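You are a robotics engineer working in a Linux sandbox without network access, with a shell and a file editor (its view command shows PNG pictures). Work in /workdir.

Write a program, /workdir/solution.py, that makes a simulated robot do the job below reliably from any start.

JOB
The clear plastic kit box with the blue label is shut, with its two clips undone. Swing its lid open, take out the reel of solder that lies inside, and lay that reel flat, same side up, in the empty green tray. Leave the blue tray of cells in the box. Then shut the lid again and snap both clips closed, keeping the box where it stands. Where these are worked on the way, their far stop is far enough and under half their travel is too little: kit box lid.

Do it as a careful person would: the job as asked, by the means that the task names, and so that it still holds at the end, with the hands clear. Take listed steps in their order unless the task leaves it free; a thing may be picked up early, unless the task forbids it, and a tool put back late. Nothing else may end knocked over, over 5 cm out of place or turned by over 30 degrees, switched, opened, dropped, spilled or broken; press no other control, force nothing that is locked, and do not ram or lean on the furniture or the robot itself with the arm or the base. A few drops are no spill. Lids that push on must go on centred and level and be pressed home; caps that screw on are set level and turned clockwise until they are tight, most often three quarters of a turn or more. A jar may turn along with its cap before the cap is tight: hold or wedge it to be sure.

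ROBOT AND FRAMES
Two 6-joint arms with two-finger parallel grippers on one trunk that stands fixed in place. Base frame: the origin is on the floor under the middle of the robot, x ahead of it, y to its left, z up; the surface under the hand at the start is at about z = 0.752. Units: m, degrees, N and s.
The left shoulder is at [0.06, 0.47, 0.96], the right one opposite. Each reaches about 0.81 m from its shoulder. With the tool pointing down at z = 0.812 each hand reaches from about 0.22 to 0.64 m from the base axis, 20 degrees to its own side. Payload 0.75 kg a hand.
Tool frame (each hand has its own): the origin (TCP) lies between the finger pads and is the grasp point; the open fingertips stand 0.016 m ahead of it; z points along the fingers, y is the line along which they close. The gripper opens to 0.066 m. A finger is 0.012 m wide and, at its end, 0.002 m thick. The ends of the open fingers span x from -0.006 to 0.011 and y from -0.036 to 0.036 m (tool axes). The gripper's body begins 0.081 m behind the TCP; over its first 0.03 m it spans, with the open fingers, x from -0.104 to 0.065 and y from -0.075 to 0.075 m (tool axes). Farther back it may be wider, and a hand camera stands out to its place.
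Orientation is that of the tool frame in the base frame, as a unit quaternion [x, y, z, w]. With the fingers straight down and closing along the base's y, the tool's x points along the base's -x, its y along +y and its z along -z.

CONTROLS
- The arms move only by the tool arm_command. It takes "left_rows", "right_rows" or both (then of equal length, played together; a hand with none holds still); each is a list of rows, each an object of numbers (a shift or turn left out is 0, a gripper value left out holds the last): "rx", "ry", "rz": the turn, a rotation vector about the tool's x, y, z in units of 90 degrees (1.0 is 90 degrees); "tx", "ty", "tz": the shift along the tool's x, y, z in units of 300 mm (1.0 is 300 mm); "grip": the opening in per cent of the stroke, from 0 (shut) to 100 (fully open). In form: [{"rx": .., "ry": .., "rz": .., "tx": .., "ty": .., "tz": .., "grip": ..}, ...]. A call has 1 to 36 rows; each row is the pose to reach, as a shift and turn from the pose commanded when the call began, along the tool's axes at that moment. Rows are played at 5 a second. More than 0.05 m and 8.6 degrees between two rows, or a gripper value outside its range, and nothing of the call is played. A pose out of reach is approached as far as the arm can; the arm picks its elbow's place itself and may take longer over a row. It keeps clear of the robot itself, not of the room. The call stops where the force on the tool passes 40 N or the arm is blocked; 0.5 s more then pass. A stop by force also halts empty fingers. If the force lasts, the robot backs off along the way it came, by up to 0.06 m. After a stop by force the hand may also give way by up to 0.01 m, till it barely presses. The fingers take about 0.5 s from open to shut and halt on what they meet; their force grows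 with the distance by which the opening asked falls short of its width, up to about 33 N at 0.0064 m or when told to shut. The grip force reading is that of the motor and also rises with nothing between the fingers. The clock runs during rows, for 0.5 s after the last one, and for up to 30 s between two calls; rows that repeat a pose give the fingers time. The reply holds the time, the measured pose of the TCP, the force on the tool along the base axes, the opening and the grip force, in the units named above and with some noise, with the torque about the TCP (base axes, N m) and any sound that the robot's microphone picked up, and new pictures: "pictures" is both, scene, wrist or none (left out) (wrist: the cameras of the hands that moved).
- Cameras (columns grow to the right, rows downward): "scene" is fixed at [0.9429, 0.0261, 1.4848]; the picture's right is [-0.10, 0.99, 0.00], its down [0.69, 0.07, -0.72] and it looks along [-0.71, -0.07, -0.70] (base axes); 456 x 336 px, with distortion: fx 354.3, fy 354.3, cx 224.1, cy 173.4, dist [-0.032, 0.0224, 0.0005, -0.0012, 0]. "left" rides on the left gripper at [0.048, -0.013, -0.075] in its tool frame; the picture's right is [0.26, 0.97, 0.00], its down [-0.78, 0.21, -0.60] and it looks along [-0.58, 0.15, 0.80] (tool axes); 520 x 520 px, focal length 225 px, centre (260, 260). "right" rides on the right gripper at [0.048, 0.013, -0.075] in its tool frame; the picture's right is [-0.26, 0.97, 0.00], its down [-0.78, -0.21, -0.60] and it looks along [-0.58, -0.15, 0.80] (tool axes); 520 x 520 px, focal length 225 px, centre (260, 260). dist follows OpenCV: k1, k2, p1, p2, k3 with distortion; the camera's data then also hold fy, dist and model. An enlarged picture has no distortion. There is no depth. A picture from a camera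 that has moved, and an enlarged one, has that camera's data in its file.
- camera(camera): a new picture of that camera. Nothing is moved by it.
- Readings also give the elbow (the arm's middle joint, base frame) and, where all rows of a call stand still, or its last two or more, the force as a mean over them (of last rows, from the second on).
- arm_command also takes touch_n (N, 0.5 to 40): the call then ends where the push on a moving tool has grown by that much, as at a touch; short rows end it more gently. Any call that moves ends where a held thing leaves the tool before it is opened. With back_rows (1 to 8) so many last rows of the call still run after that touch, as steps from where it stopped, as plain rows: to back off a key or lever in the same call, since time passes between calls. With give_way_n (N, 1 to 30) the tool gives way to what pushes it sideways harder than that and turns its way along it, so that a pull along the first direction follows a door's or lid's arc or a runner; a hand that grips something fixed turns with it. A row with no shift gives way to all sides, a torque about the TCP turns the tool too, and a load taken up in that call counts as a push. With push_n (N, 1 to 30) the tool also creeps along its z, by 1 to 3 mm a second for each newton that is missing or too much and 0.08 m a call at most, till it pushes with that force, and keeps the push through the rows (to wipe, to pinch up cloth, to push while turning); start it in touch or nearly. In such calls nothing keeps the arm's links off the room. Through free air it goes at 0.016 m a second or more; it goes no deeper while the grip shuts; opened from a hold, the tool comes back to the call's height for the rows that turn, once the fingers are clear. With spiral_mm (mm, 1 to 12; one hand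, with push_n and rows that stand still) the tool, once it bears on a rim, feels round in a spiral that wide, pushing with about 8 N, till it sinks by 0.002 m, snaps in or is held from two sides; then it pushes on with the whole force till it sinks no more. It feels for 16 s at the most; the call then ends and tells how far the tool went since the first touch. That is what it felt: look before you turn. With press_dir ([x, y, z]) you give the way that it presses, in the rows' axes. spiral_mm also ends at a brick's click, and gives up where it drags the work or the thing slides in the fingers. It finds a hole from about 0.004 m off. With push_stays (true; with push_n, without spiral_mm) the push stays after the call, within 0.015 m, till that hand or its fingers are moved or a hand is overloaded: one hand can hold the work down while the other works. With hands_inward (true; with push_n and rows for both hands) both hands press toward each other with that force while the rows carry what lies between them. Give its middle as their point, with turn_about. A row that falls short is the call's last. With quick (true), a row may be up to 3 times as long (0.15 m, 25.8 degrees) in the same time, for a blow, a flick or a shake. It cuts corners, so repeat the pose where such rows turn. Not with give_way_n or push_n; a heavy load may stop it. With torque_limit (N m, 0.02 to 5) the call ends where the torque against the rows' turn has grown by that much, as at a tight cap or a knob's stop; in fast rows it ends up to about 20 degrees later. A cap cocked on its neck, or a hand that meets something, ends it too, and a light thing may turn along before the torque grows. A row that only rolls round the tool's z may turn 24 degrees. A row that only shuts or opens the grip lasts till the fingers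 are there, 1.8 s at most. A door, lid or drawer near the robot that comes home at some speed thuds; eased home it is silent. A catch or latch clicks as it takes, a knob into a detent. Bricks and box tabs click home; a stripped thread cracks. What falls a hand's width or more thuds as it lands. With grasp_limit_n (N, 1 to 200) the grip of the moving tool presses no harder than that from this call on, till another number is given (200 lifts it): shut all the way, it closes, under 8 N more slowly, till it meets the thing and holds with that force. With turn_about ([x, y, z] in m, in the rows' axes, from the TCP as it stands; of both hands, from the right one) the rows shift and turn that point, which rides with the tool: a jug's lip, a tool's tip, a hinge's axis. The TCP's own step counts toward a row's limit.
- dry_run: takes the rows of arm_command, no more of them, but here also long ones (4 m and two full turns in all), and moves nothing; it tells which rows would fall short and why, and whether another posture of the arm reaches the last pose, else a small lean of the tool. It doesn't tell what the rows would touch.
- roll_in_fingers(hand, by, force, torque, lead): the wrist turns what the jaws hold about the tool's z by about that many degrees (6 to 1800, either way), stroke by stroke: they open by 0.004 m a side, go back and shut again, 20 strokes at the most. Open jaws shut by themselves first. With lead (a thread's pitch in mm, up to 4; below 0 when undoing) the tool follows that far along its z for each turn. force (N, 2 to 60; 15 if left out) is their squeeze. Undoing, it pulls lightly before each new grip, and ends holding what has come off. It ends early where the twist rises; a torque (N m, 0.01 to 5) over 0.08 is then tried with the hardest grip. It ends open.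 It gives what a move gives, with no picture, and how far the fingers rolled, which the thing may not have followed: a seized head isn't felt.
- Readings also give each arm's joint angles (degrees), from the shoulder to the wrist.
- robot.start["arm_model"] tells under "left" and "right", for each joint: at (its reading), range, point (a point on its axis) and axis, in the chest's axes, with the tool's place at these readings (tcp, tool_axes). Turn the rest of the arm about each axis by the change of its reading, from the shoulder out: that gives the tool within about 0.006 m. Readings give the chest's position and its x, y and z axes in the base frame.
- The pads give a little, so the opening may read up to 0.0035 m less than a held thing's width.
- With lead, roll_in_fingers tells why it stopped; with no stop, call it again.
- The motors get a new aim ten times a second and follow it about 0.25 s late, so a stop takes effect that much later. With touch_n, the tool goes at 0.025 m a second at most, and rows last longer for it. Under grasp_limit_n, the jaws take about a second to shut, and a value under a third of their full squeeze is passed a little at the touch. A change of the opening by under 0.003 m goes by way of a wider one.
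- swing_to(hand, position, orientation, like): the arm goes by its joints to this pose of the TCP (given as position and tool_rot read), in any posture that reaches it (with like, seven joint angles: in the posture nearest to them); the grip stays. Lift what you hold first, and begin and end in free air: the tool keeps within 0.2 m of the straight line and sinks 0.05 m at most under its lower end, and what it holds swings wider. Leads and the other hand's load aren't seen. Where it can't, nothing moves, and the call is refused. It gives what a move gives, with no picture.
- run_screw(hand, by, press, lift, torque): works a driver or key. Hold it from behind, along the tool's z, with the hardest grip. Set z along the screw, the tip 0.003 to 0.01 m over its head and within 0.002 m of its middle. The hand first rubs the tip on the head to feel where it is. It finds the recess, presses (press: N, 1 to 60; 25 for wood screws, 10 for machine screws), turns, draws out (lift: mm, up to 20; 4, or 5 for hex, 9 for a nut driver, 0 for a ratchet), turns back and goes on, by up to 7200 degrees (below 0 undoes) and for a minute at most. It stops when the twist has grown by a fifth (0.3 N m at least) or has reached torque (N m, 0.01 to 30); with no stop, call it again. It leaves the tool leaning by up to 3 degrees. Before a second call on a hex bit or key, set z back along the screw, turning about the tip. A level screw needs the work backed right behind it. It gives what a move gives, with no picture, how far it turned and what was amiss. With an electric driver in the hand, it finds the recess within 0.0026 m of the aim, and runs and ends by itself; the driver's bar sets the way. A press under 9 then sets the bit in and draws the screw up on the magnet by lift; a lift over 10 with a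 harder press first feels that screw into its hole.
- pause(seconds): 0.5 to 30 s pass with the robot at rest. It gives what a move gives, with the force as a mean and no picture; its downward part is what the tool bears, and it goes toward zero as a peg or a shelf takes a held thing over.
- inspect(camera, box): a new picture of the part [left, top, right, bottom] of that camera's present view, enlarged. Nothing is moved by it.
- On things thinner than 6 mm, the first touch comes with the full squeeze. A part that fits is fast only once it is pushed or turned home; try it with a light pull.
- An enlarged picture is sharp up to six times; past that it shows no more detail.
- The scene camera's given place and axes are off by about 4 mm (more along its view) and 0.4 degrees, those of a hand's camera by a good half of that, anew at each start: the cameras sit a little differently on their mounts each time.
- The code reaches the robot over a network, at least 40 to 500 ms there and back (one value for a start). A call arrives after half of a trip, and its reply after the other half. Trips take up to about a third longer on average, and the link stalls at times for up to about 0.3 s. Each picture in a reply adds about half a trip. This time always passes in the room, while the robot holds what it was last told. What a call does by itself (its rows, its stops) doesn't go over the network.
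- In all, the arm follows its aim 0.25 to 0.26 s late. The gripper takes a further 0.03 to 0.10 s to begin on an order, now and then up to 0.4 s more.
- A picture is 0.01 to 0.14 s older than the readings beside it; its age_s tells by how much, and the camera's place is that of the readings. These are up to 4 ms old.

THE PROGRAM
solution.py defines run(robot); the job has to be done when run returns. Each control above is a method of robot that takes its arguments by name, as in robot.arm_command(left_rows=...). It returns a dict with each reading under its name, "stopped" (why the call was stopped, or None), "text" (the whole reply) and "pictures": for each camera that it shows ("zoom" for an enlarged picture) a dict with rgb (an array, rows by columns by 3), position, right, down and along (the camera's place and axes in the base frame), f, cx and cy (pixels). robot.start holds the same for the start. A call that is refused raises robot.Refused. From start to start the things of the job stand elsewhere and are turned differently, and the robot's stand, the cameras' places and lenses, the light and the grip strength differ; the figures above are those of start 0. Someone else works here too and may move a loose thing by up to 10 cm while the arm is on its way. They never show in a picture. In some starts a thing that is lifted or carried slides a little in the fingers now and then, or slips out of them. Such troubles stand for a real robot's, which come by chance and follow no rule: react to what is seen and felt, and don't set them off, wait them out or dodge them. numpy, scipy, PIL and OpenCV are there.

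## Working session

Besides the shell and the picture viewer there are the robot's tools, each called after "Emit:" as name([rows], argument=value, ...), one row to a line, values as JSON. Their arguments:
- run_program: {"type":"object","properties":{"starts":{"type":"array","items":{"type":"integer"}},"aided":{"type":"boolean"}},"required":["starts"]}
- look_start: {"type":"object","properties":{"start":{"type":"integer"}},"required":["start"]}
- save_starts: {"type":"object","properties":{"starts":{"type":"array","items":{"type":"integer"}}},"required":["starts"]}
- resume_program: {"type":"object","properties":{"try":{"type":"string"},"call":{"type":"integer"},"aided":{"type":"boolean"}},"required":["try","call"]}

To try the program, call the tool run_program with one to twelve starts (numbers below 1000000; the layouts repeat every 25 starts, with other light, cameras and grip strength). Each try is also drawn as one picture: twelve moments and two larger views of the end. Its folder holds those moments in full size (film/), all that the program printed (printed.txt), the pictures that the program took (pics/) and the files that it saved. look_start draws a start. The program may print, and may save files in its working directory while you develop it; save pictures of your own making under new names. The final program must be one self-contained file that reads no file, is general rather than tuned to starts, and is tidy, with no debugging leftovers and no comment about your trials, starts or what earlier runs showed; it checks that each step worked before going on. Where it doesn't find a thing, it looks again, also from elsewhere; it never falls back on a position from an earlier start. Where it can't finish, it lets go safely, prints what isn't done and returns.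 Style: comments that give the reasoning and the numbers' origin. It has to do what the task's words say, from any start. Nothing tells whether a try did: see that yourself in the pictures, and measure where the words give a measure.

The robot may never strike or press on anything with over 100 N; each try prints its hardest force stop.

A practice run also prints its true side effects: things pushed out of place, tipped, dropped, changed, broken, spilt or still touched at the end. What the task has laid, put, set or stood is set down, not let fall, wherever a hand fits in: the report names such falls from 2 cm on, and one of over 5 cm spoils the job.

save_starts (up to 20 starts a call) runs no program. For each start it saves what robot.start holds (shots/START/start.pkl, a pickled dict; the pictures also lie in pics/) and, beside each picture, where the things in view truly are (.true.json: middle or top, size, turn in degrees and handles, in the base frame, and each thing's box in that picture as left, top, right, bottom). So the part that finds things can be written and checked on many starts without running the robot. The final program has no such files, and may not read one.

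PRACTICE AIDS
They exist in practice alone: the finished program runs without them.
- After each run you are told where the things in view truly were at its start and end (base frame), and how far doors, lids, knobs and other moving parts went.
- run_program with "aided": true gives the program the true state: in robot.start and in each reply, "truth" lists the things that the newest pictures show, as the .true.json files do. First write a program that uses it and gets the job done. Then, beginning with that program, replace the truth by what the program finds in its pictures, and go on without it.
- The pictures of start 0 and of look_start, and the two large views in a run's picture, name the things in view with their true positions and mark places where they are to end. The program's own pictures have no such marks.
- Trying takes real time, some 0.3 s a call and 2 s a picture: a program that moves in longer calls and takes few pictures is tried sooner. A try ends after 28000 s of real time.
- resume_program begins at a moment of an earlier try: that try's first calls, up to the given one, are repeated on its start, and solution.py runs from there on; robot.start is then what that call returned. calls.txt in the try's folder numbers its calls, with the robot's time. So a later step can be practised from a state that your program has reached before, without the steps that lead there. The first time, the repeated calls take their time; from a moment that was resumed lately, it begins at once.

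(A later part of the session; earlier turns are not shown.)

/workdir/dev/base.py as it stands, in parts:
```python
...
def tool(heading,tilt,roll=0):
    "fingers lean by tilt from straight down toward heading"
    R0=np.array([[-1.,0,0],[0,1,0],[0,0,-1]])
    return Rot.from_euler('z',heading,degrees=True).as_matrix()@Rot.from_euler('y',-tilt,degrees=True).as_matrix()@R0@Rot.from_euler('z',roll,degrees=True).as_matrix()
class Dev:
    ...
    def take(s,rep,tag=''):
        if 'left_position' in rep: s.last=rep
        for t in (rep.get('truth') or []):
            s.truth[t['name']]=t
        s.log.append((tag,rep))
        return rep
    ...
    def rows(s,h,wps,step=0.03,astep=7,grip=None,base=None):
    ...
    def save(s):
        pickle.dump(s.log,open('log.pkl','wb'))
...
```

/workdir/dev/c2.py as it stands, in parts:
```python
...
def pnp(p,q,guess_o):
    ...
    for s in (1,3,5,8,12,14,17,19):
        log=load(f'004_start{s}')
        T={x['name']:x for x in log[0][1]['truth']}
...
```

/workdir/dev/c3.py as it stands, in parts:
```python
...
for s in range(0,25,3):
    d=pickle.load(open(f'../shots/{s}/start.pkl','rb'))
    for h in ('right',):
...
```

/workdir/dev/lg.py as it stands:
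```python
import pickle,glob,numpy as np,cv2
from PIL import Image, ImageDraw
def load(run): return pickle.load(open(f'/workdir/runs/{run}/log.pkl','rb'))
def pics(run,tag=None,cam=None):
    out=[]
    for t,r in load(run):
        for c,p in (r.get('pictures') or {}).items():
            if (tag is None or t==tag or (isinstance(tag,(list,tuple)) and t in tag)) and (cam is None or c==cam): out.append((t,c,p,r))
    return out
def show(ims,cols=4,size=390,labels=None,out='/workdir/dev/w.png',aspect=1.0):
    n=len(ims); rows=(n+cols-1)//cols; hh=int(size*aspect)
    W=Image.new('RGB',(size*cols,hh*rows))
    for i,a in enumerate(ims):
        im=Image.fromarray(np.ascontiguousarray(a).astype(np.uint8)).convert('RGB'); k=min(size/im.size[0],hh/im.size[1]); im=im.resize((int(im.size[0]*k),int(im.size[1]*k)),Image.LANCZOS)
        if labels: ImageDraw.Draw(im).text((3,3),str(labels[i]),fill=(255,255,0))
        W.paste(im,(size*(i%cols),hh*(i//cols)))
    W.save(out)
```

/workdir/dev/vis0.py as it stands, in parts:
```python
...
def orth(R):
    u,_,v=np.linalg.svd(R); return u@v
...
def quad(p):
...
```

View /workdir/dev/w.png

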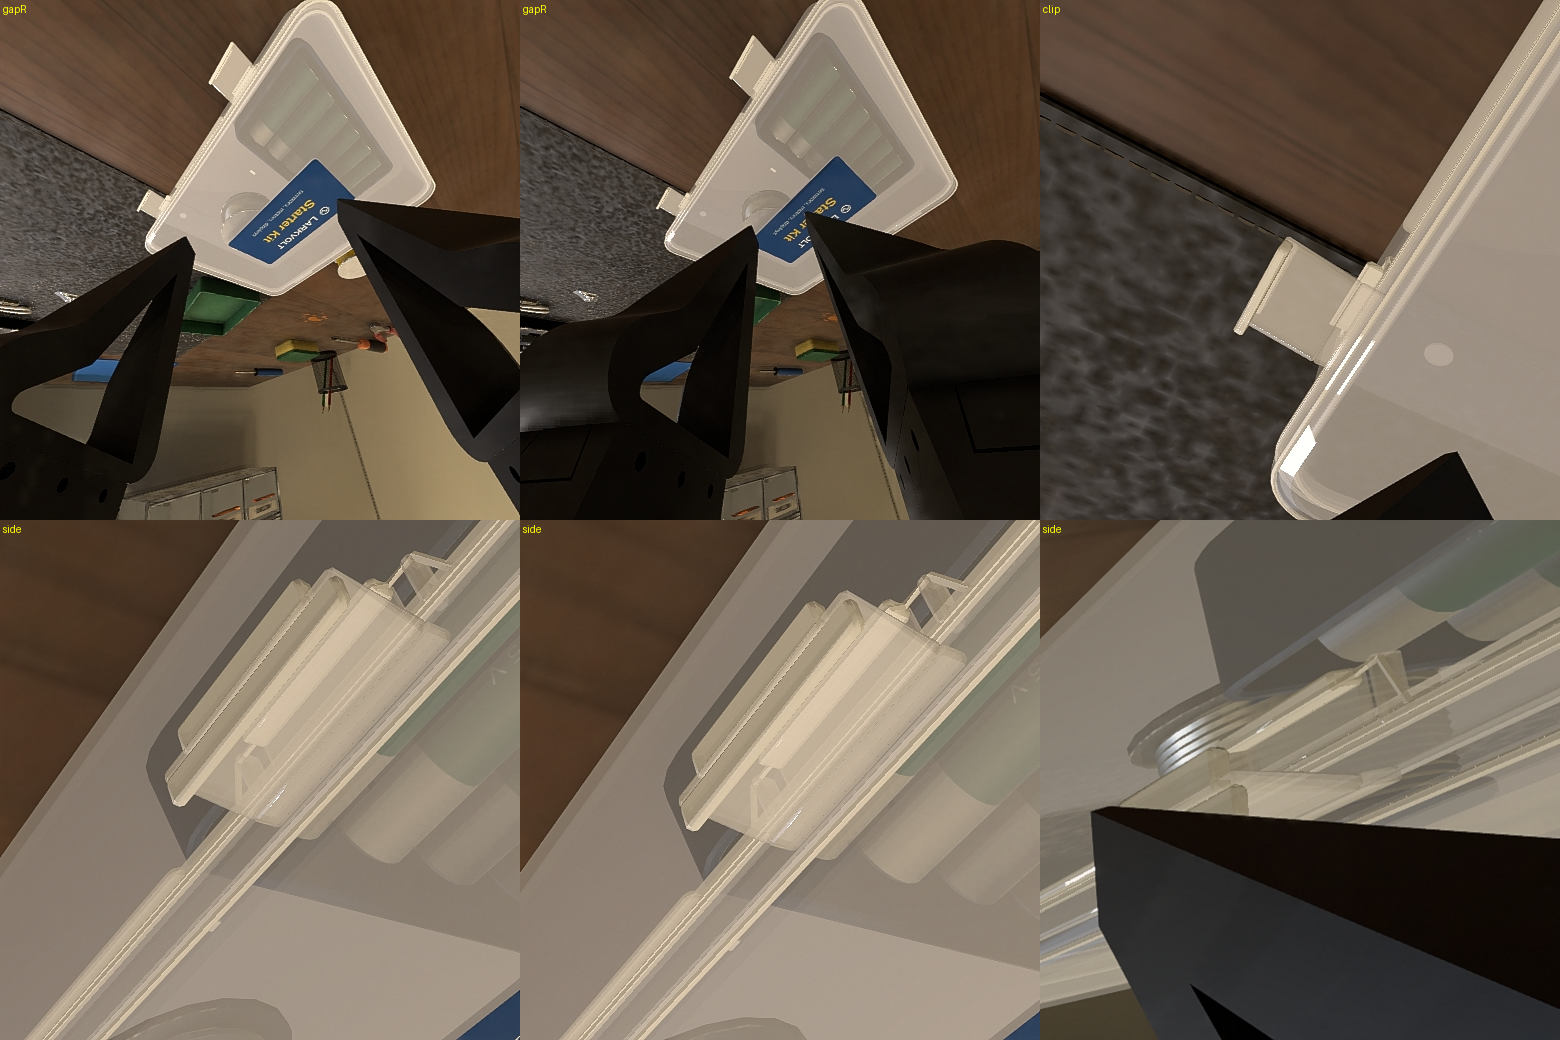

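```bash
cd /workdir/dev; grep -v grip ../runs/006_start12/notes.txt; grep R3 ../runs/006_start9/notes.txt; python3 -c "
from lg import *
for t,r in load('006_start12'):
    if t=='R3': print([ (k,v) for k,v in r.items() if k.startswith('right') or k in('stopped',)]); print(r['text'][:300]); print(list(r))
"
```

```text
L left t 2.0 n 6 pos [0.398  0.3376 0.9979] err mm [-2.  -3.4 -2.1] rot err [-0.2  0.9 -0.3] F [13.3, -5.4, 4.3] gap 0.0659 stop None
R1 right t 4.5 n 8 pos [ 0.4024 -0.053   0.867 ] err mm [-2.3 -1.5  3. ] rot err [-0.3 -0.  -0.1] F [-11.1, -11.7, 1.3] gap 0.0662 stop None
R2 right t 16.7 n 5 pos [ 0.4055 -0.143   0.8535] err mm [  0.8  -1.5 -10.5] rot err [-0.8  0.8 -0.1] F [8.1, 10.7, -6.9] gap 0.066 stop None
R3 right t 17.9 n 4 pos [ 0.4057 -0.1444  0.8527] err mm [31.  -7.9 63.7] rot err [-7.9 13.9 19.3] F [10.2, 10.1, -6.3] gap 0.066 stop None
R4 right t 20.3 n 3 pos [ 0.4057 -0.1434  0.8535] err mm [21.  -1.9 29.5] rot err [-5.5  8.3  8.3] F [7.8, 6.6, -6.6] gap 0.066 stop None
R5 right t 25.1 n 5 pos [ 0.4188 -0.2893  0.9868] err mm [-5.9  2.2 -7.2] rot err [0.3 0.6 0.7] F [0.8, 1.4, -8.1] gap 0.066 stop None
L1 left t 27.4 n 7 pos [0.3962 0.0751 0.8671] err mm [1.5 6.6 3.1] rot err [ 0.2 -0.8  0.3] F [-11.5, 13.7, -1.5] gap 0.0659 stop None
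R3 right t 16.6 n 4 pos [ 0.3263 -0.1367  0.8009] err mm [ 1.6 -0.2 11.9] rot err [ 0.8 -0.3  0.5] F [-2.1, -7.8, 7.2] gap 0.0656 stop None
[('stopped', None), ('right_position', [0.4057, -0.1444, 0.8527]), ('right_tool_rot', [-0.318, 0.887, 0.113, 0.315]), ('right_force', [10.2, 10.1, -6.3]), ('right_wrist_torque', [-0.34, 0.08, -0.22]), ('right_finger_gap', 0.066), ('right_finger_force', 0.0), ('right_joint angles', [44.7, 17.3, 0.0, 120.0, -42.2, 5.1, 46.2]), ('right_elbow', [0.1649, -0.3663, 1.2273]), ('right hand out of reach, approached as far as the arm can', "row 1 (row 1: the arm can't take that pose from this posture; short by 0.016 m and 6.0 degrees)"), ("right joints allow a turn about the tool's z of", [130.0, -240.0])]
t: 17.9
left_position: [0.3976, 0.3397, 0.9979]
left_tool_rot: [0.254, 0.952, -0.051, 0.163]
left_force: [4.6, -2.3, -0.3]
left_wrist_torque: [0.13, 0.16, 0.0]
left_finger_gap: 0.0659
left_finger_force: 0.1
left_joint angles: [18.6, -9.9, 0.0, 115.3, 5.5, 55.5, -13.7]
left_elbow: [0.0661, 0.466, 1.2
['stopped', 'text', 't', 'left_position', 'left_tool_rot', 'left_force', 'left_wrist_torque', 'left_finger_gap', 'left_finger_force', 'left_joint angles', 'left_elbow', 'right_position', 'right_tool_rot', 'right_force', 'right_wrist_torque', 'right_finger_gap', 'right_finger_force', 'right_joint angles', 'right_elbow', 'right hand out of reach, approached as far as the arm can', "right joints allow a turn about the tool's z of", 'chest position', 'chest axes', 'truth', 'pictures']
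```

```bash
cd /workdir/dev; cat > c4.py <<'E'
from lg import *; from vis0 import *
from scipy.ndimage import gaussian_filter
np.set_printoptions(precision=4,suppress=True,linewidth=170)
def nominal(h):
    s=1 if h=='right' else -1
    R=orth(np.array([[-0.2567*s,0.9665,0],[-0.776,-0.206*s,-0.596],[-0.5763,-0.1532*s,0.8027]]).T)
    return np.array([0.0478,0.0127*s,-0.0748]),R
data=[]  # (camera id, hand, gap, lum)
for s in range(25):
    d=pickle.load(open(f'../shots/{s}/start.pkl','rb'))
    for h in ('left','right'): data.append(((s,h),h,0.066,d['pictures'][h]['rgb']))
for s in (12,13,9):
    for t,c,p,r in pics(f'006_start{s}',['gapR','gapL']):
        pass
    log=load(f'006_start{s}')
    for i,(t,r) in enumerate(log):
        if t in('gapR','gapL'):
            h='right' if t=='gapR' else 'left'; g=log[i-1][1][h+'_finger_gap']
            data.append(((s,h),h,g,r['pictures'][h]['rgb']))
for s in (1,3,5,8,12,14,17,19):
    for t,c,p,r in pics(f'004_start{s}'):
        if c in('left','right') and t!='start': data.append(((s,c),c,0.066,p['rgb']))
ids=sorted({d[0] for d in data}); LUM=[gaussian_filter(np.log(d[3].astype(np.float32).max(2)+12),0.6) for d in data]
def proj(P,h,x):
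    c,R=nominal(h); R=Rot.from_rotvec(x[3:]).as_matrix()@R; q=(P-c-x[:3])@R
    return 259.5+225.3*q[...,:2]/q[...,2:]
# rough start from hand-picked pixels in one picture
c,R=nominal('right')
def ray(u,v): return R@np.array([(u-259.5)/225.3,(v-259.5)/225.3,1])
def tri(a,b):
    f=lambda P:np.r_[proj(P*[1,-1,1],'right',np.zeros(6))-a,proj(P,'right',np.zeros(6))-b]
    s=least_squares(f,[0,.033,0]); print(s.x,s.fun); return s.x
A=tri((183,232),(334,194));B=tri((191,247),(335,214));C=tri((146,450),(462,430))
# lines: two end points each (x,dy) at fixed z, or (dy,z) at fixed x
def lines(m):
    return [(np.array([m[0],m[1],0.012]),np.array([m[2],m[3],-0.012])),   # camera-side outer edge
            (np.array([m[4],m[5],0.012]),np.array([m[6],m[7],-0.040])),   # far inner edge
            (np.array([0.003,m[8],m[9]]),np.array([-0.003,m[8],m[10]]))]
m=np.array([0.007,0.003,0.014,0.008,-0.007,0.0,-0.02,0.0,0.0,0.016,0.016])
m[4:8]=[B[0]+(C[0]-B[0])*(0.012-B[2])/(C[2]-B[2]),B[1]-.033,B[0]+(C[0]-B[0])*(-.04-B[2])/(C[2]-B[2]),C[1]-.033]
def pts(m,g):
    P=[];T=[];side=[]
    for sg in (-1,1):
        for k,(a,b) in enumerate(lines(m)):
            n=(12,14,4)[k]; t=np.linspace(0,1,n)[:,None]
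            Q=a+(b-a)*t; Q=(Q+[0,g/2,0])*[1,sg,1]; P.append(Q); T.append(np.tile((b-a)*[1,sg,1],(n,1))); side+= [sg*(-1,1,1)[k]]*n
    return np.vstack(P),np.vstack(T),np.array(side)
def measure(L,uv,n,reach):
    o=np.arange(-reach,reach+.01,.5); X=uv[:,None]+o[None,:,None]*n[:,None]
    v=map_coordinates(L,[X[...,1],X[...,0]],order=1,mode='nearest'); g=v[:,2:]-v[:,:-2]; o=o[1:-1]
    k=np.clip(g.argmax(1),1,len(o)-2); i=np.arange(len(k)); a,b,c=g[i,k-1],g[i,k],g[i,k+1]
    off=o[k]+0.25*np.clip((a-c)/np.minimum(a-2*b+c,-1e-6),-2,2)
    return uv+off[:,None]*n,np.clip(b/0.3,0,1)*(uv.min(1)>3)*(uv.max(1)<516)
X={i:np.zeros(6) for i in ids}
def obs(k,reach):
    i,h,g,_=data[k]; P,T,sd=pts(m,g); uv=proj(P,h,X[i]); t=proj(P+T*.01,h,X[i])-uv; t/=np.linalg.norm(t,axis=1)[:,None]
    n=np.c_[-t[:,1],t[:,0]]*sd[:,None]; e,w=measure(LUM[k],uv,n,reach); return e,n,w
def res(k,O,m,x):
    i,h,g,_=data[k]; e,n,w=O[k]; return ((proj(pts(m,g)[0],h,x)-e)*n).sum(1)*w
sig=np.array([.0025]*3+[.0044]*3)
for it,reach in enumerate((16,14,12,8,6,4,3,3,3,3)):
    O=[obs(k,reach) for k in range(len(data))]
    fs=max(0.3,reach/6)
    # joint Gauss-Newton with robust weights
    for inner in range(4):
        nm=len(m); N=nm+6*len(ids); H=np.zeros((N,N)); b=np.zeros(N)
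        for k in range(len(data)):
            j=ids.index(data[k][0]); x=X[ids[j]]; r=res(k,O,m,x); J=np.zeros((len(r),nm+6))
            for a in range(nm): d=m.copy(); d[a]+=1e-5; J[:,a]=(res(k,O,d,x)-r)/1e-5
            for a in range(6): d=x.copy(); d[a]+=1e-5; J[:,nm+a]=(res(k,O,m,d)-r)/1e-5
            w=1/(1+(r/fs)**2)/fs**2/3; ix=np.r_[0:nm,nm+6*j:nm+6*j+6]
            H[np.ix_(ix,ix)]+=J.T@(J*w[:,None]); b[ix]+=J.T@(r*w)
        for j,i in enumerate(ids):
            ix=np.arange(nm+6*j,nm+6*j+6); H[ix,ix]+=1/sig**2; b[ix]+=X[i]/sig**2
        H[range(nm),range(nm)]+=1e4
        dx=-np.linalg.solve(H,b); m=m+dx[:nm]
        for j,i in enumerate(ids): X[i]=X[i]+dx[nm+6*j:nm+6*j+6]
    r=np.concatenate([res(k,O,m,X[data[k][0]]) for k in range(len(data))])
    if it%3==0: print(reach,m*1000,np.median(abs(r)))
A=np.array([X[i] for i in ids]); print('mean',A.mean(0)*1000,'sd',A.std(0)*1000); print([ (i,(X[i][:3]*1000).round(1)) for i in ids if i[0] in (0,12)])
pickle.dump((m,X),open('fing.pkl','wb'))
ims=[]
for k in (1,4,50,52,55,60):
    i,h,g,im=data[k]; im=cv2.resize((255*(im/255.)**.6).astype(np.uint8),None,fx=2,fy=2)
    for u in proj(pts(m,g)[0],h,X[i]): cv2.circle(im,(int(u[0]*2+1),int(u[1]*2+1)),2,(255,0,0),-1)
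    ims.append(im[320:860,150:950])
show(ims,3,520,aspect=.68)
E
python3 c4.py
```

```text
[0.0083 0.0332 0.0133] [-0.1031 -0.4191  0.0927  0.3768]
[0.0002 0.0327 0.0123] [ 0.0639  0.2742 -0.0578 -0.2479]
[-0.03    0.0443 -0.0546] [ 0.2918  3.4976 -0.2351 -2.8184]
16 [  9.813    2.167   15.4256  10.0585   1.7438  -1.4436 -26.8296  10.8122  -1.3379  11.5388   9.7808] 0.7240156312036777
8 [  9.7181   2.5544  14.7202  12.6341  -1.2468   0.2988 -21.6039   6.4043   0.7425  24.9354   6.062 ] 0.3223614587155721
3 [  9.7132   2.6197  14.6456  12.8631  -0.8324   0.1001 -19.8018   5.3273   0.3972  16.9483   5.283 ] 0.16629061838241818
3 [  9.7013   2.6435  14.6364  12.899   -0.8796   0.1182 -19.7686   5.3073   0.6008  20.8701   5.7215] 0.15110379838046345
mean [-0.0015 -0.6665 -0.0004 -0.3684 -0.0001 -1.3421] sd [1.7278 1.9072 3.509  1.6522 1.0204 4.5035]
[((0, 'left'), array([ 2.7,  1.5, -2.2])), ((0, 'right'), array([-1.1,  3.2, -0.1])), ((12, 'left'), array([ 3.5, -0.1, -7. ])), ((12, 'right'), array([ 2.8, -0.2,  1.3]))]
```

View /workdir/dev/w.png

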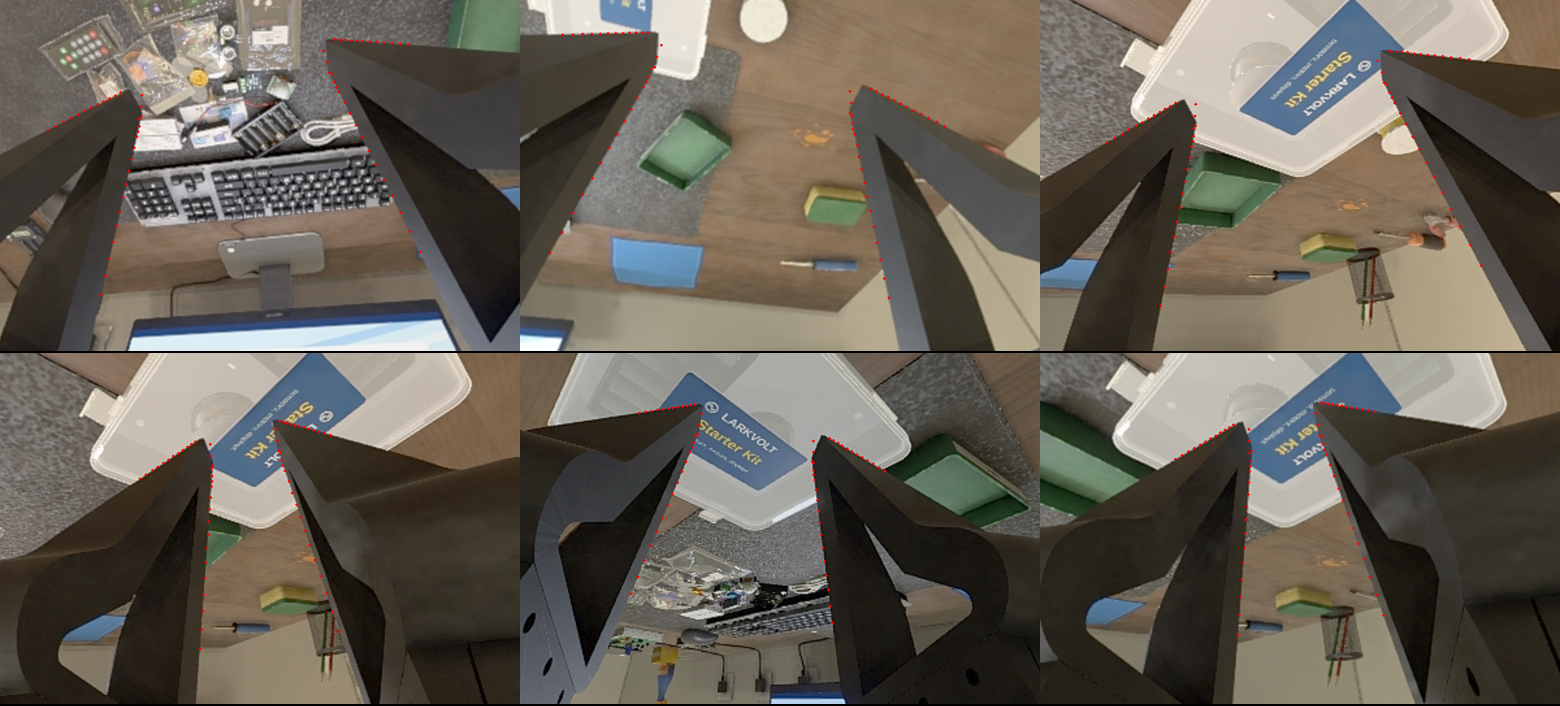

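```bash
cd /workdir/dev; sed -i 's/np.array(\[0.003,m\[8\],m\[9\]\]),np.array(\[-0.003,m\[8\],m\[10\]\])/np.array([0.0065,m[8],m[9]]),np.array([0.002,m[8],m[10]])/; s/^m=np.array(.*$/m=np.array([9.7,2.64,14.64,12.9,-0.88,0.12,-19.77,5.3,0,14.5,14.5])\/1000/; /^m\[4:8\]/d' c4.py; python3 c4.py
```

```text
[0.0083 0.0332 0.0133] [-0.1031 -0.4191  0.0927  0.3768]
[0.0002 0.0327 0.0123] [ 0.0639  0.2742 -0.0578 -0.2479]
[-0.03    0.0443 -0.0546] [ 0.2918  3.4976 -0.2351 -2.8184]
16 [  9.4749   3.4281  14.5493  13.4151  -1.7529   0.4662 -21.9883   6.5049  -0.0605  14.8564  14.8667] 0.4290244663947915
8 [  9.4073   3.6466  14.4118  13.7052  -2.0478   0.3982 -21.0198   5.6561   0.1848  15.5049  15.5716] 0.19679545201965354
3 [  9.447    3.5052  14.4736  13.483   -1.6761   0.2174 -20.4836   5.3695   0.0324  15.0381  15.0807] 0.13865289220312704
3 [  9.448    3.4953  14.4722  13.4817  -1.6786   0.2183 -20.4851   5.3712   0.0348  15.0349  15.082 ] 0.1366308452081898
mean [-0.0004 -0.1285  0.0015 -0.111   0.     -0.2283] sd [1.6138 1.6579 2.834  1.6357 1.2878 2.8471]
[((0, 'left'), array([ 2.3,  1.6, -0.8])), ((0, 'right'), array([-1.4,  3.3,  1.1])), ((12, 'left'), array([ 3.2, -0. , -5.5])), ((12, 'right'), array([ 2.4, -0.1,  2.6]))]
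```

```bash
cd /workdir/dev; cat > c5.py <<'E'
from lg import *; from vis0 import *
import c2
np.set_printoptions(precision=4,suppress=True,linewidth=170)
V=[]
for run,tags in [(f'004_start{s}',['R1']) for s in (1,3,5,8,12,14,17,19)]+[(f'006_start{s}',['lab']) for s in (12,13,9)]+[('005_start0',['label'])]:
    T={x['name']:x for x in load(run)[0][1]['truth']}; o=np.array(T['kit box lid']['pivot'])+[-0.0003,-0.0825,0.009]
    for t,c,p,r in pics(run,tags,'zoom'):
        try:
            q=quad(p); e=c2.pnp(p,q,o)[3]
            if e<0.6: V.append((run,p,q,o))
        except Exception as ex: pass
print(len(V))
for lh in (0.0255,0.0257,0.02585,0.026,0.0261,0.0262,0.0264):
    c2.LH=lh; print(lh,np.array([c2.pnp(p,q,o)[3] for run,p,q,o in V]).round(2))
pickle.dump(V,open('V.pkl','wb'))
E
python3 c5.py 2>/dev/null
```

```text
12
0.0255 [0.11 0.04 0.11 0.09 0.12 0.13 0.12 0.01 0.11 0.2  0.2  0.02]
0.0257 [0.26 0.17 0.27 0.24 0.27 0.29 0.28 0.14 0.29 0.3  0.29 0.17]
0.02585 [0.37 0.29 0.38 0.35 0.39 0.41 0.39 0.26 0.46 0.47 0.45 0.29]
0.026 [0.48 0.4  0.49 0.46 0.5  0.53 0.51 0.37 0.64 0.63 0.61 0.42]
0.0261 [0.55 0.48 0.57 0.53 0.57 0.61 0.59 0.45 0.75 0.74 0.72 0.5 ]
0.0262 [0.62 0.55 0.64 0.6  0.65 0.69 0.66 0.53 0.86 0.85 0.82 0.58]
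0.0264 [0.76 0.7  0.79 0.75 0.8  0.84 0.82 0.68 1.09 1.07 1.03 0.74]
```

```bash
cd /workdir/dev; cat > c6.py <<'E'
from lg import *; from vis0 import *
import c2
c2.LH=0.0254
V=pickle.load(open('V.pkl','rb'))
def pose(k):
    run,p,q,o=V[k]; R,c,x,e=c2.pnp(p,q,o); return R,c
def proj(p,R,c,P):
    d=(P-c)@R; return np.stack([p['cx']-.5+p['f']*d[...,0]/d[...,2],p['cy']-.5+p['f']*d[...,1]/d[...,2]],-1)
def rect(p,R,c,z,x0,x1,y0,y1,res):
    X,Y=np.meshgrid(np.arange(x0,x1,res),np.arange(y1,y0,-res)); uv=proj(p,R,c,np.stack([X,Y,0*X+z],-1)).astype(np.float32)
    im=cv2.remap(p['rgb'],uv[...,0],uv[...,1],cv2.INTER_CUBIC)
    return im
if __name__=='__main__':
    for k in range(len(V)): print(k,V[k][0],pose(k)[1].round(3))
    ims=[]
    for k,z in ((5,-0.002),(10,-0.002)):
        R,c=pose(k); log=load(V[k][0])
        i=[j for j,(t,r) in enumerate(log) if 'zoom' in r['pictures'] and r['pictures']['zoom']['cx']==V[k][1]['cx']][0]
        p=list(log[i-1][1]['pictures'].values())[0]
        im=rect(p,R,c,z,-.11,.11,-.11,.11,.22/780)
        for v in np.arange(-.1,.101,.01):
            u=int(round((v+.11)/.22*780)); col=(255,0,0) if abs(round(v*100))%5==0 else (0,160,255)
            for w in np.arange(-.1,.101,.01):
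                cv2.circle(im,(u,int(round((w+.11)/.22*780))),1,col,-1)
        ims.append(im)
    show(ims,2,780)
E
python3 c6.py
```

```text
0 004_start1 [-0.032 -0.16   0.167]
1 004_start3 [-0.027 -0.155  0.167]
2 004_start5 [-0.033 -0.156  0.165]
3 004_start8 [-0.027 -0.159  0.162]
4 004_start12 [-0.03  -0.157  0.162]
5 004_start14 [-0.029 -0.154  0.162]
6 004_start17 [-0.031 -0.153  0.167]
7 004_start19 [-0.025 -0.156  0.171]
8 006_start12 [-0.062 -0.108  0.131]
9 006_start13 [-0.065  0.111  0.139]
10 006_start9 [-0.067  0.112  0.135]
11 005_start0 [ 0.035 -0.194  0.066]
```

View /workdir/dev/w.png

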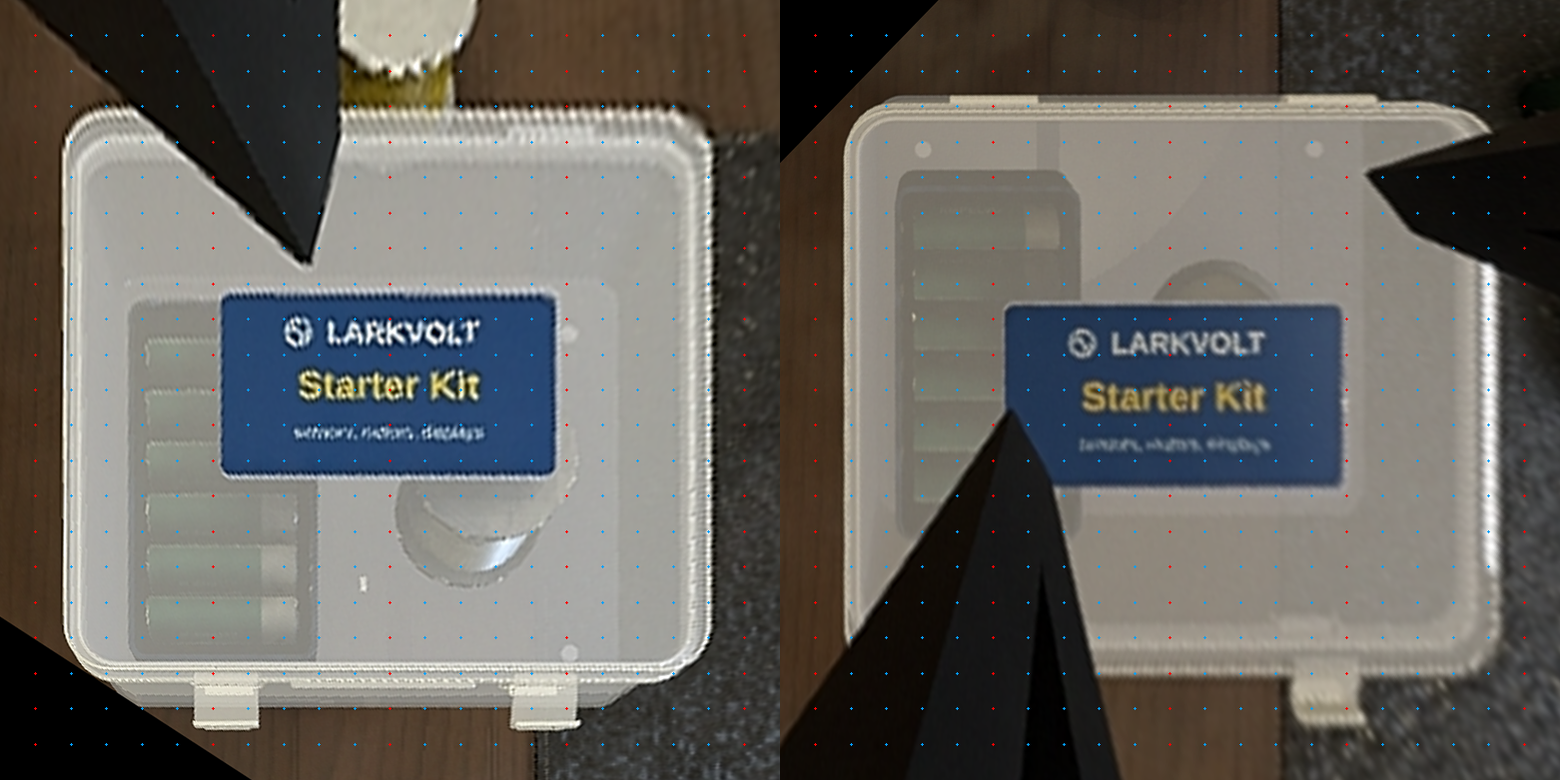

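```bash
cd /workdir/dev; cat > c7.py <<'E'
from c6 import *
def rectx(p,R,c,x,y0,y1,z0,z1,res):
    Y,Z=np.meshgrid(np.arange(y0,y1,res),np.arange(z1,z0,-res)); uv=proj(p,R,c,np.stack([0*Y+x,Y,Z],-1)).astype(np.float32)
    im=cv2.remap(p['rgb'],uv[...,0],uv[...,1],cv2.INTER_CUBIC)
    im=np.clip((im.astype(float)-90)*2,0,255).astype(np.uint8)
    for y in np.arange(y0,y1,.005):
        for z in np.arange(z0,z1+1e-6,.005):
            cv2.circle(im,(int((y-y0)/res),int((z1-z)/res)),2,(255,0,0) if abs(round(y*1000))%10==0 and abs(round(z*1000))%10==0 else (0,160,255),-1)
    return im
ims=[]
for s in (12,13):
    run=f'006_start{s}'; T={x['name']:x for x in load(run)[0][1]['truth']}; o=np.array(T['kit box lid']['pivot'])+[-0.0003,-0.0825,0.009]
    pl=pics(run,'lab','zoom')[1][2]; ps=pics(run,'side','zoom')[1][2]
    try:
        R,c,x,e=c2.pnp(pl,quad(pl),o); print(c,e); ims.append(rectx(ps,R,c,-0.0565,-.105,-.07,-.025,.005,.035/700))
    except Exception as ex: print(ex)
R,c=pose(8); ims.append(rectx(pics('006_start12','clip','zoom')[0][2],R,c,0.0375,-.105,-.07,-.025,.005,.035/700))
show(ims,3,520,aspect=.87)
E
python3 c7.py 2>/dev/null
```

```text
[-0.0973 -0.2035  0.1033] 2.880721964424879
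[-0.2218 -0.0116  0.0144] 10.063674001854366
```

View /workdir/dev/w.png

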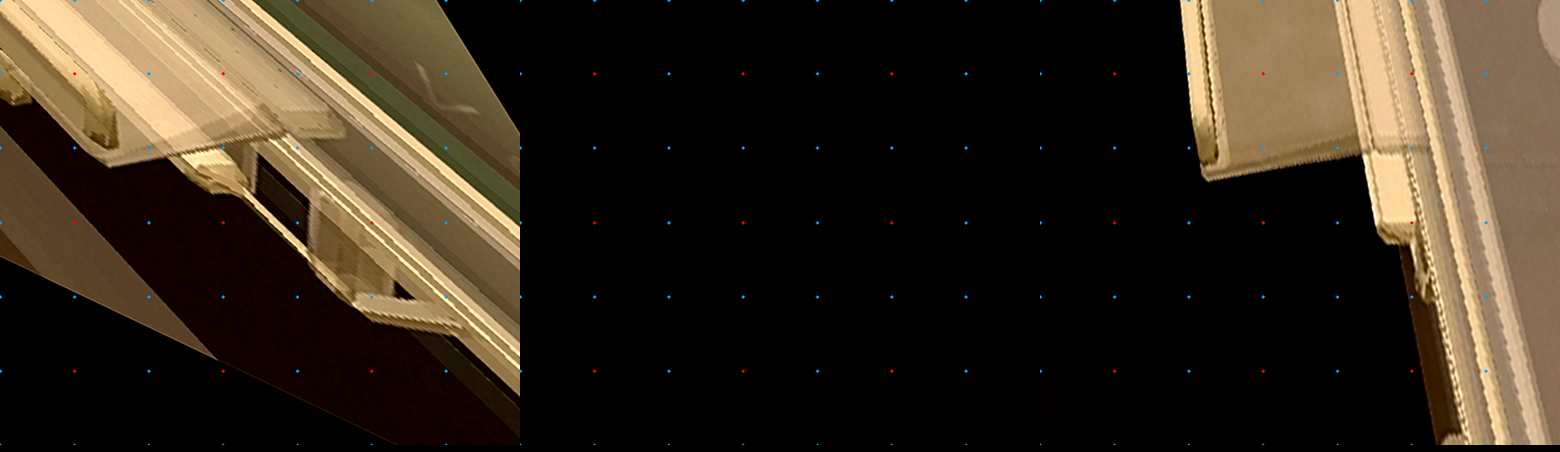

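```bash
cd /workdir; cat > dev/e5.py <<'E'
def run(robot):
    d=Dev(robot); rng=np.random.default_rng(int(robot.start['left_position'][0]*1e4)); rec=[]
    C={h:d.pose(h) for h in ('left','right')}
    try:
        home={'right':(np.array([0.38,-0.14,0.89]),70,35),'left':(np.array([0.45,0.16,0.89]),-40,25)}
        for k in range(60):
            kw={}
            for h in C:
                p,hd,tl=home[h]
                if k%6==0: q=p+rng.uniform(-.04,.04,3); Q=tool(hd+rng.uniform(-15,15),tl+rng.uniform(-12,12))
                else:
                    s=rng.choice([.003,.008,.02]); q=C[h][0]+rng.uniform(-s,s,3); Q=Rot.from_rotvec(rng.uniform(-1,1,3)*s*rng.choice([0,3])).as_matrix()@C[h][1]
                kw[h+'_rows']=d.rows(h,[(q,Q)],step=0.02 if k else 0.04,base=C[h]); C[h]=(q,Q)
            n=max(len(v) for v in kw.values())
            for v in kw.values(): v+=[v[-1]]*(n-len(v))
            a=d.take(robot.arm_command(**kw)); b=d.take(robot.pause(seconds=0.5)) if k%3==0 else None
            rec.append((dict(C),a,b))
    finally:
        pickle.dump((robot.start,rec),open('id.pkl','wb'))
E
cat dev/base.py dev/e5.py > solution.py
```

```text
(no output)
```

Emit:
run_program(starts=[0,13])

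```text
start 0: the program ran to its end; ended at 81 s after 80 calls; force stops 0; side effects: none; picture: runs/007_start0/film.png
truly, at the start (base frame, m): kit box lid middle [0.324, 0.008, 0.791], turned to -0.0 degrees (shut 0.0, open 186.0); reel of solder middle [0.36, 0.0, 0.766], turned -90.0 degrees; parts tray top [0.532, -0.007, 0.754], turned -178.0 degrees; right kit box clip middle [0.372, -0.083, 0.787], turned to 80.0 degrees (shut 0.0, open 80.0); sealed controller board pack middle [0.486, -0.259, 0.76], turned 0.0 degrees; ultrasonic sensor middle [0.496, -0.309, 0.759], turned -103.0 degrees; sealed character display pack middle [0.429, -0.364, 0.761], turned 0.0 degrees; sealed diode pack middle [0.503, -0.349, 0.758], turned 0.0 degrees; fresh alkaline cell middle [0.275, 0.042, 0.761], turned 0.0 degrees; fresh alkaline cell middle [0.275, 0.025, 0.761], turned 0.0 degrees; fresh alkaline cell middle [0.275, 0.008, 0.761], turned 0.0 degrees; motion sensor middle [0.569, -0.257, 0.764], turned -34.0 degrees; single-digit display middle [0.557, -0.323, 0.758], turned -2.0 degrees; clear kit box middle [0.325, 0.009, 0.769], turned 0.0 degrees; motor driver board middle [0.556, -0.296, 0.758], turned -6.0 degrees; propeller middle [0.538, -0.357, 0.757], turned 0.0 degrees
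truly, at the end (base frame, m): kit box lid middle [0.324, 0.008, 0.791], turned to -0.0 degrees (shut 0.0, open 186.0); reel of solder middle [0.36, 0.0, 0.766], turned -90.0 degrees; parts tray top [0.532, -0.007, 0.754], turned -178.0 degrees; right kit box clip middle [0.372, -0.083, 0.787], turned to 80.0 degrees (shut 0.0, open 80.0); left kit box clip middle [0.278, -0.083, 0.786], turned to 80.0 degrees (shut 0.0, open 80.0); yellow wire reel middle [0.33, 0.15, 0.763], turned -90.0 degrees; sealed controller board pack middle [0.486, -0.259, 0.76], turned 0.0 degrees; parts tray middle [0.532, -0.007, 0.764], turned -178.0 degrees; ultrasonic sensor middle [0.496, -0.309, 0.759], turned -103.0 degrees; motion sensor middle [0.569, -0.257, 0.764], turned -34.0 degrees; clear kit box middle [0.325, 0.009, 0.769], turned 0.0 degrees; sealed character display pack middle [0.429, -0.364, 0.761], turned 0.0 degrees; sealed diode pack middle [0.503, -0.349, 0.758], turned 0.0 degrees; fresh alkaline cell middle [0.275, -0.043, 0.761], turned 0.0 degrees; motor driver board middle [0.556, -0.296, 0.758], turned -6.0 degrees; fresh alkaline cell middle [0.275, 0.042, 0.761], turned 0.0 degrees
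truly, parts that move: kit box lid turns from 0 (shut) to 186 (open) degrees: -0 at the start, -0 to -0 on the way, -0 at the end; right kit box clip turns from 0 (shut) to 80 (open) degrees: 80 at the start, 80 to 80 on the way, 80 at the end; left kit box clip turns from 0 (shut) to 80 (open) degrees: 80 at the start, 80 to 80 on the way, 80 at the end

start 13: the program ran to its end; ended at 83 s after 80 calls; force stops 0; side effects: none; picture: runs/007_start13/film.png
truly, at the start (base frame, m): kit box lid middle [0.424, -0.042, 0.791], turned to -0.0 degrees (shut 0.0, open 186.0); reel of solder middle [0.46, -0.05, 0.766], turned -90.0 degrees; parts tray top [0.602, -0.103, 0.754], turned 84.0 degrees; fresh alkaline cell middle [0.375, -0.008, 0.761], turned 0.0 degrees; fresh alkaline cell middle [0.375, -0.025, 0.761], turned 0.0 degrees; fresh alkaline cell middle [0.375, -0.042, 0.761], turned 0.0 degrees; fresh alkaline cell middle [0.375, -0.059, 0.761], turned 0.0 degrees; tray of fresh cells middle [0.375, -0.05, 0.76], turned 0.0 degrees; fresh alkaline cell middle [0.375, -0.076, 0.761], turned 0.0 degrees; yellow wire reel middle [0.43, 0.1, 0.763], turned -90.0 degrees; clear kit box middle [0.425, -0.042, 0.769], turned 0.0 degrees; fresh alkaline cell middle [0.375, -0.093, 0.761], turned 0.0 degrees; parts tray middle [0.602, -0.103, 0.764], turned 84.0 degrees
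truly, at the end (base frame, m): kit box lid middle [0.424, -0.042, 0.791], turned to -0.0 degrees (shut 0.0, open 186.0); reel of solder middle [0.46, -0.05, 0.766], turned -90.0 degrees; parts tray top [0.602, -0.103, 0.754], turned 84.0 degrees; right kit box clip middle [0.471, -0.133, 0.787], turned to 80.0 degrees (shut 0.0, open 80.0); left kit box clip middle [0.377, -0.133, 0.786], turned to 80.0 degrees (shut 0.0, open 80.0); fresh alkaline cell middle [0.375, -0.093, 0.761], turned 0.0 degrees; fresh alkaline cell middle [0.375, -0.076, 0.761], turned 0.0 degrees; fresh alkaline cell middle [0.375, -0.059, 0.761], turned 0.0 degrees; yellow wire reel middle [0.43, 0.1, 0.763], turned -90.0 degrees; tray of fresh cells middle [0.375, -0.05, 0.76], turned 0.0 degrees; fresh alkaline cell middle [0.375, -0.042, 0.761], turned 0.0 degrees; clear kit box middle [0.425, -0.042, 0.769], turned 0.0 degrees; fresh alkaline cell middle [0.375, -0.025, 0.761], turned 0.0 degrees; fresh alkaline cell middle [0.375, -0.008, 0.761], turned 0.0 degrees; parts tray middle [0.602, -0.103, 0.764], turned 84.0 degrees; sealed controller board pack middle [0.586, -0.31, 0.76], turned 0.0 degrees
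truly, parts that move: kit box lid turns from 0 (shut) to 186 (open) degrees: -0 at the start, -0 to -0 on the way, -0 at the end; right kit box clip turns from 0 (shut) to 80 (open) degrees: 80 at the start, 80 to 80 on the way, 80 at the end; left kit box clip turns from 0 (shut) to 80 (open) degrees: 80 at the start, 80 to 80 on the way, 80 at the end
```

```bash
cd /workdir/dev; cat > kin0.py <<'E'
import numpy as np
from scipy.spatial.transform import Rotation as Rot
SH={'left':np.array([0.06,0.47,0.96]),'right':np.array([0.06,-0.47,0.96])}
L1,L2,L3=0.3059,0.3,0.2
FLIP=np.array([[0,0,1.],[0,1,0],[-1,0,0]])   # tool axes in the forearm's axes with a straight wrist
def fk(h,q):
    A=Rot.from_euler('ZY',[q[0],q[1]]).as_matrix(); B=Rot.from_euler('ZY',[q[0],q[1]+q[2]]).as_matrix()
    R=B@Rot.from_euler('XYX',q[3:]).as_matrix()@FLIP
    return SH[h]+L1*A[:,0]+L2*B[:,0]+L3*R[:,2],R
def ik(h,p,R):
    w=p-L3*R[:,2]-SH[h]; r=np.linalg.norm(w)
    a=np.arctan2(w[1],w[0]); el=np.arccos(np.clip((r*r-L1*L1-L2*L2)/(2*L1*L2),-1,1))
    b=-np.arcsin(w[2]/r)-np.arctan2(L2*np.sin(el),L1+L2*np.cos(el))
    M=Rot.from_euler('ZY',[a,b+el]).as_matrix().T@R@FLIP.T
    return np.r_[a,b,el,Rot.from_matrix(M).as_euler('XYX')]
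E
cat > c8.py <<'E'
from kin0 import *; import pickle
np.set_printoptions(precision=2,suppress=True,linewidth=190)
from PIL import Image, ImageDraw
im=Image.new('RGB',(1500,900),'white'); D=ImageDraw.Draw(im)
for n,(s,h) in enumerate([(0,'right'),(0,'left'),(13,'right'),(13,'left')]):
    st,rec=pickle.load(open(f'../runs/007_start{s}/id.pkl','rb'))
    P=lambda r:(np.array(r[h+'_position']),Rot.from_quat(r[h+'_tool_rot']).as_matrix())
    qc=np.degrees([ik(h,*C[h]) for C,a,b in rec]); qm=np.degrees([ik(h,*P(a)) for C,a,b in rec]); qr=np.array([a[h+'_joint angles'] for C,a,b in rec])
    print(s,h,qm[5],qr[5], 'creep mm',np.array([np.linalg.norm(P(b)[0]-P(a)[0])*1000 for C,a,b in rec if b]).round(1), [k for C,a,b in rec for k in a if 'reach' in k])
    e=qm-qc; print('  lo',np.percentile(e,8,0),'hi',np.percentile(e,92,0))
    for j in range(6):
        x0,y0=250*j+125,225*n+112; D.line([x0-120,y0,x0+120,y0],fill='gray'); D.line([x0,y0-105,x0,y0+105],fill='gray')
        for k in range(1,60):
            x=x0+np.clip((qc[k,j]-qm[k-1,j])*25,-120,120); y=y0-np.clip(e[k,j]*50,-105,105); D.ellipse([x-2,y-2,x+2,y+2],fill='red')
im.save('w.png')
E
python3 c8.py
```

```text
0 right [ 40.18 -62.7  102.07  25.98  23.37 -38.83] [ 40.2  16.1   0.  113.3  26.   23.3 -38.9] creep mm [1.6 0.4 0.6 0.5 1.2 0.3 0.3 0.4 0.4 0.6 0.6 0.6 1.2 0.2 0.8 0.2 0.4 0.8 0.3 0.3] []
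  lo [-0.29 -0.86 -0.46 -1.   -0.59 -0.5 ] hi [0.29 1.14 0.67 0.34 0.24 0.84]
0 left [-40.16 -63.66 106.99  13.13  11.42 -17.74] [ 40.1  15.2   0.  118.1 -12.6  11.5  17.1] creep mm [0.5 0.5 1.3 0.4 0.5 0.7 2.9 0.3 1.2 0.7 0.3 0.5 0.7 0.5 1.4 0.3 0.8 0.5 0.4 0.4] []
  lo [-0.21 -0.74 -0.63 -1.52 -0.38  0.04] hi [ 0.33  1.56  0.64 -0.4   0.44  1.6 ]
13 right [ 42.95 -52.65  91.63  32.08  20.4  -48.37] [ 42.9  26.2   0.  102.8  32.1  20.4 -48.4] creep mm [0.5 0.5 0.8 0.5 0.3 0.4 0.5 0.5 0.5 0.1 0.5 0.3 0.4 0.2 1.  0.5 0.8 0.3 0.3 0.2] []
  lo [-0.31 -0.68 -0.46 -0.33 -0.26 -1.25] hi [0.2  1.48 0.67 1.22 0.5  0.44]
13 left [-38.66 -53.51  84.41  -6.88  33.68  12.5 ] [ 38.7  25.3   0.   95.6   6.9  33.7 -12.6] creep mm [0.5 0.7 0.5 0.4 1.2 0.3 0.5 0.6 0.4 2.  0.3 0.5 0.5 1.  0.2 0.4 0.2 0.4 0.9 0.7] []
  lo [-0.11 -0.83 -0.41 -1.   -0.59  0.  ] hi [ 0.34  1.55  0.88 -0.33  0.36  0.74]
```

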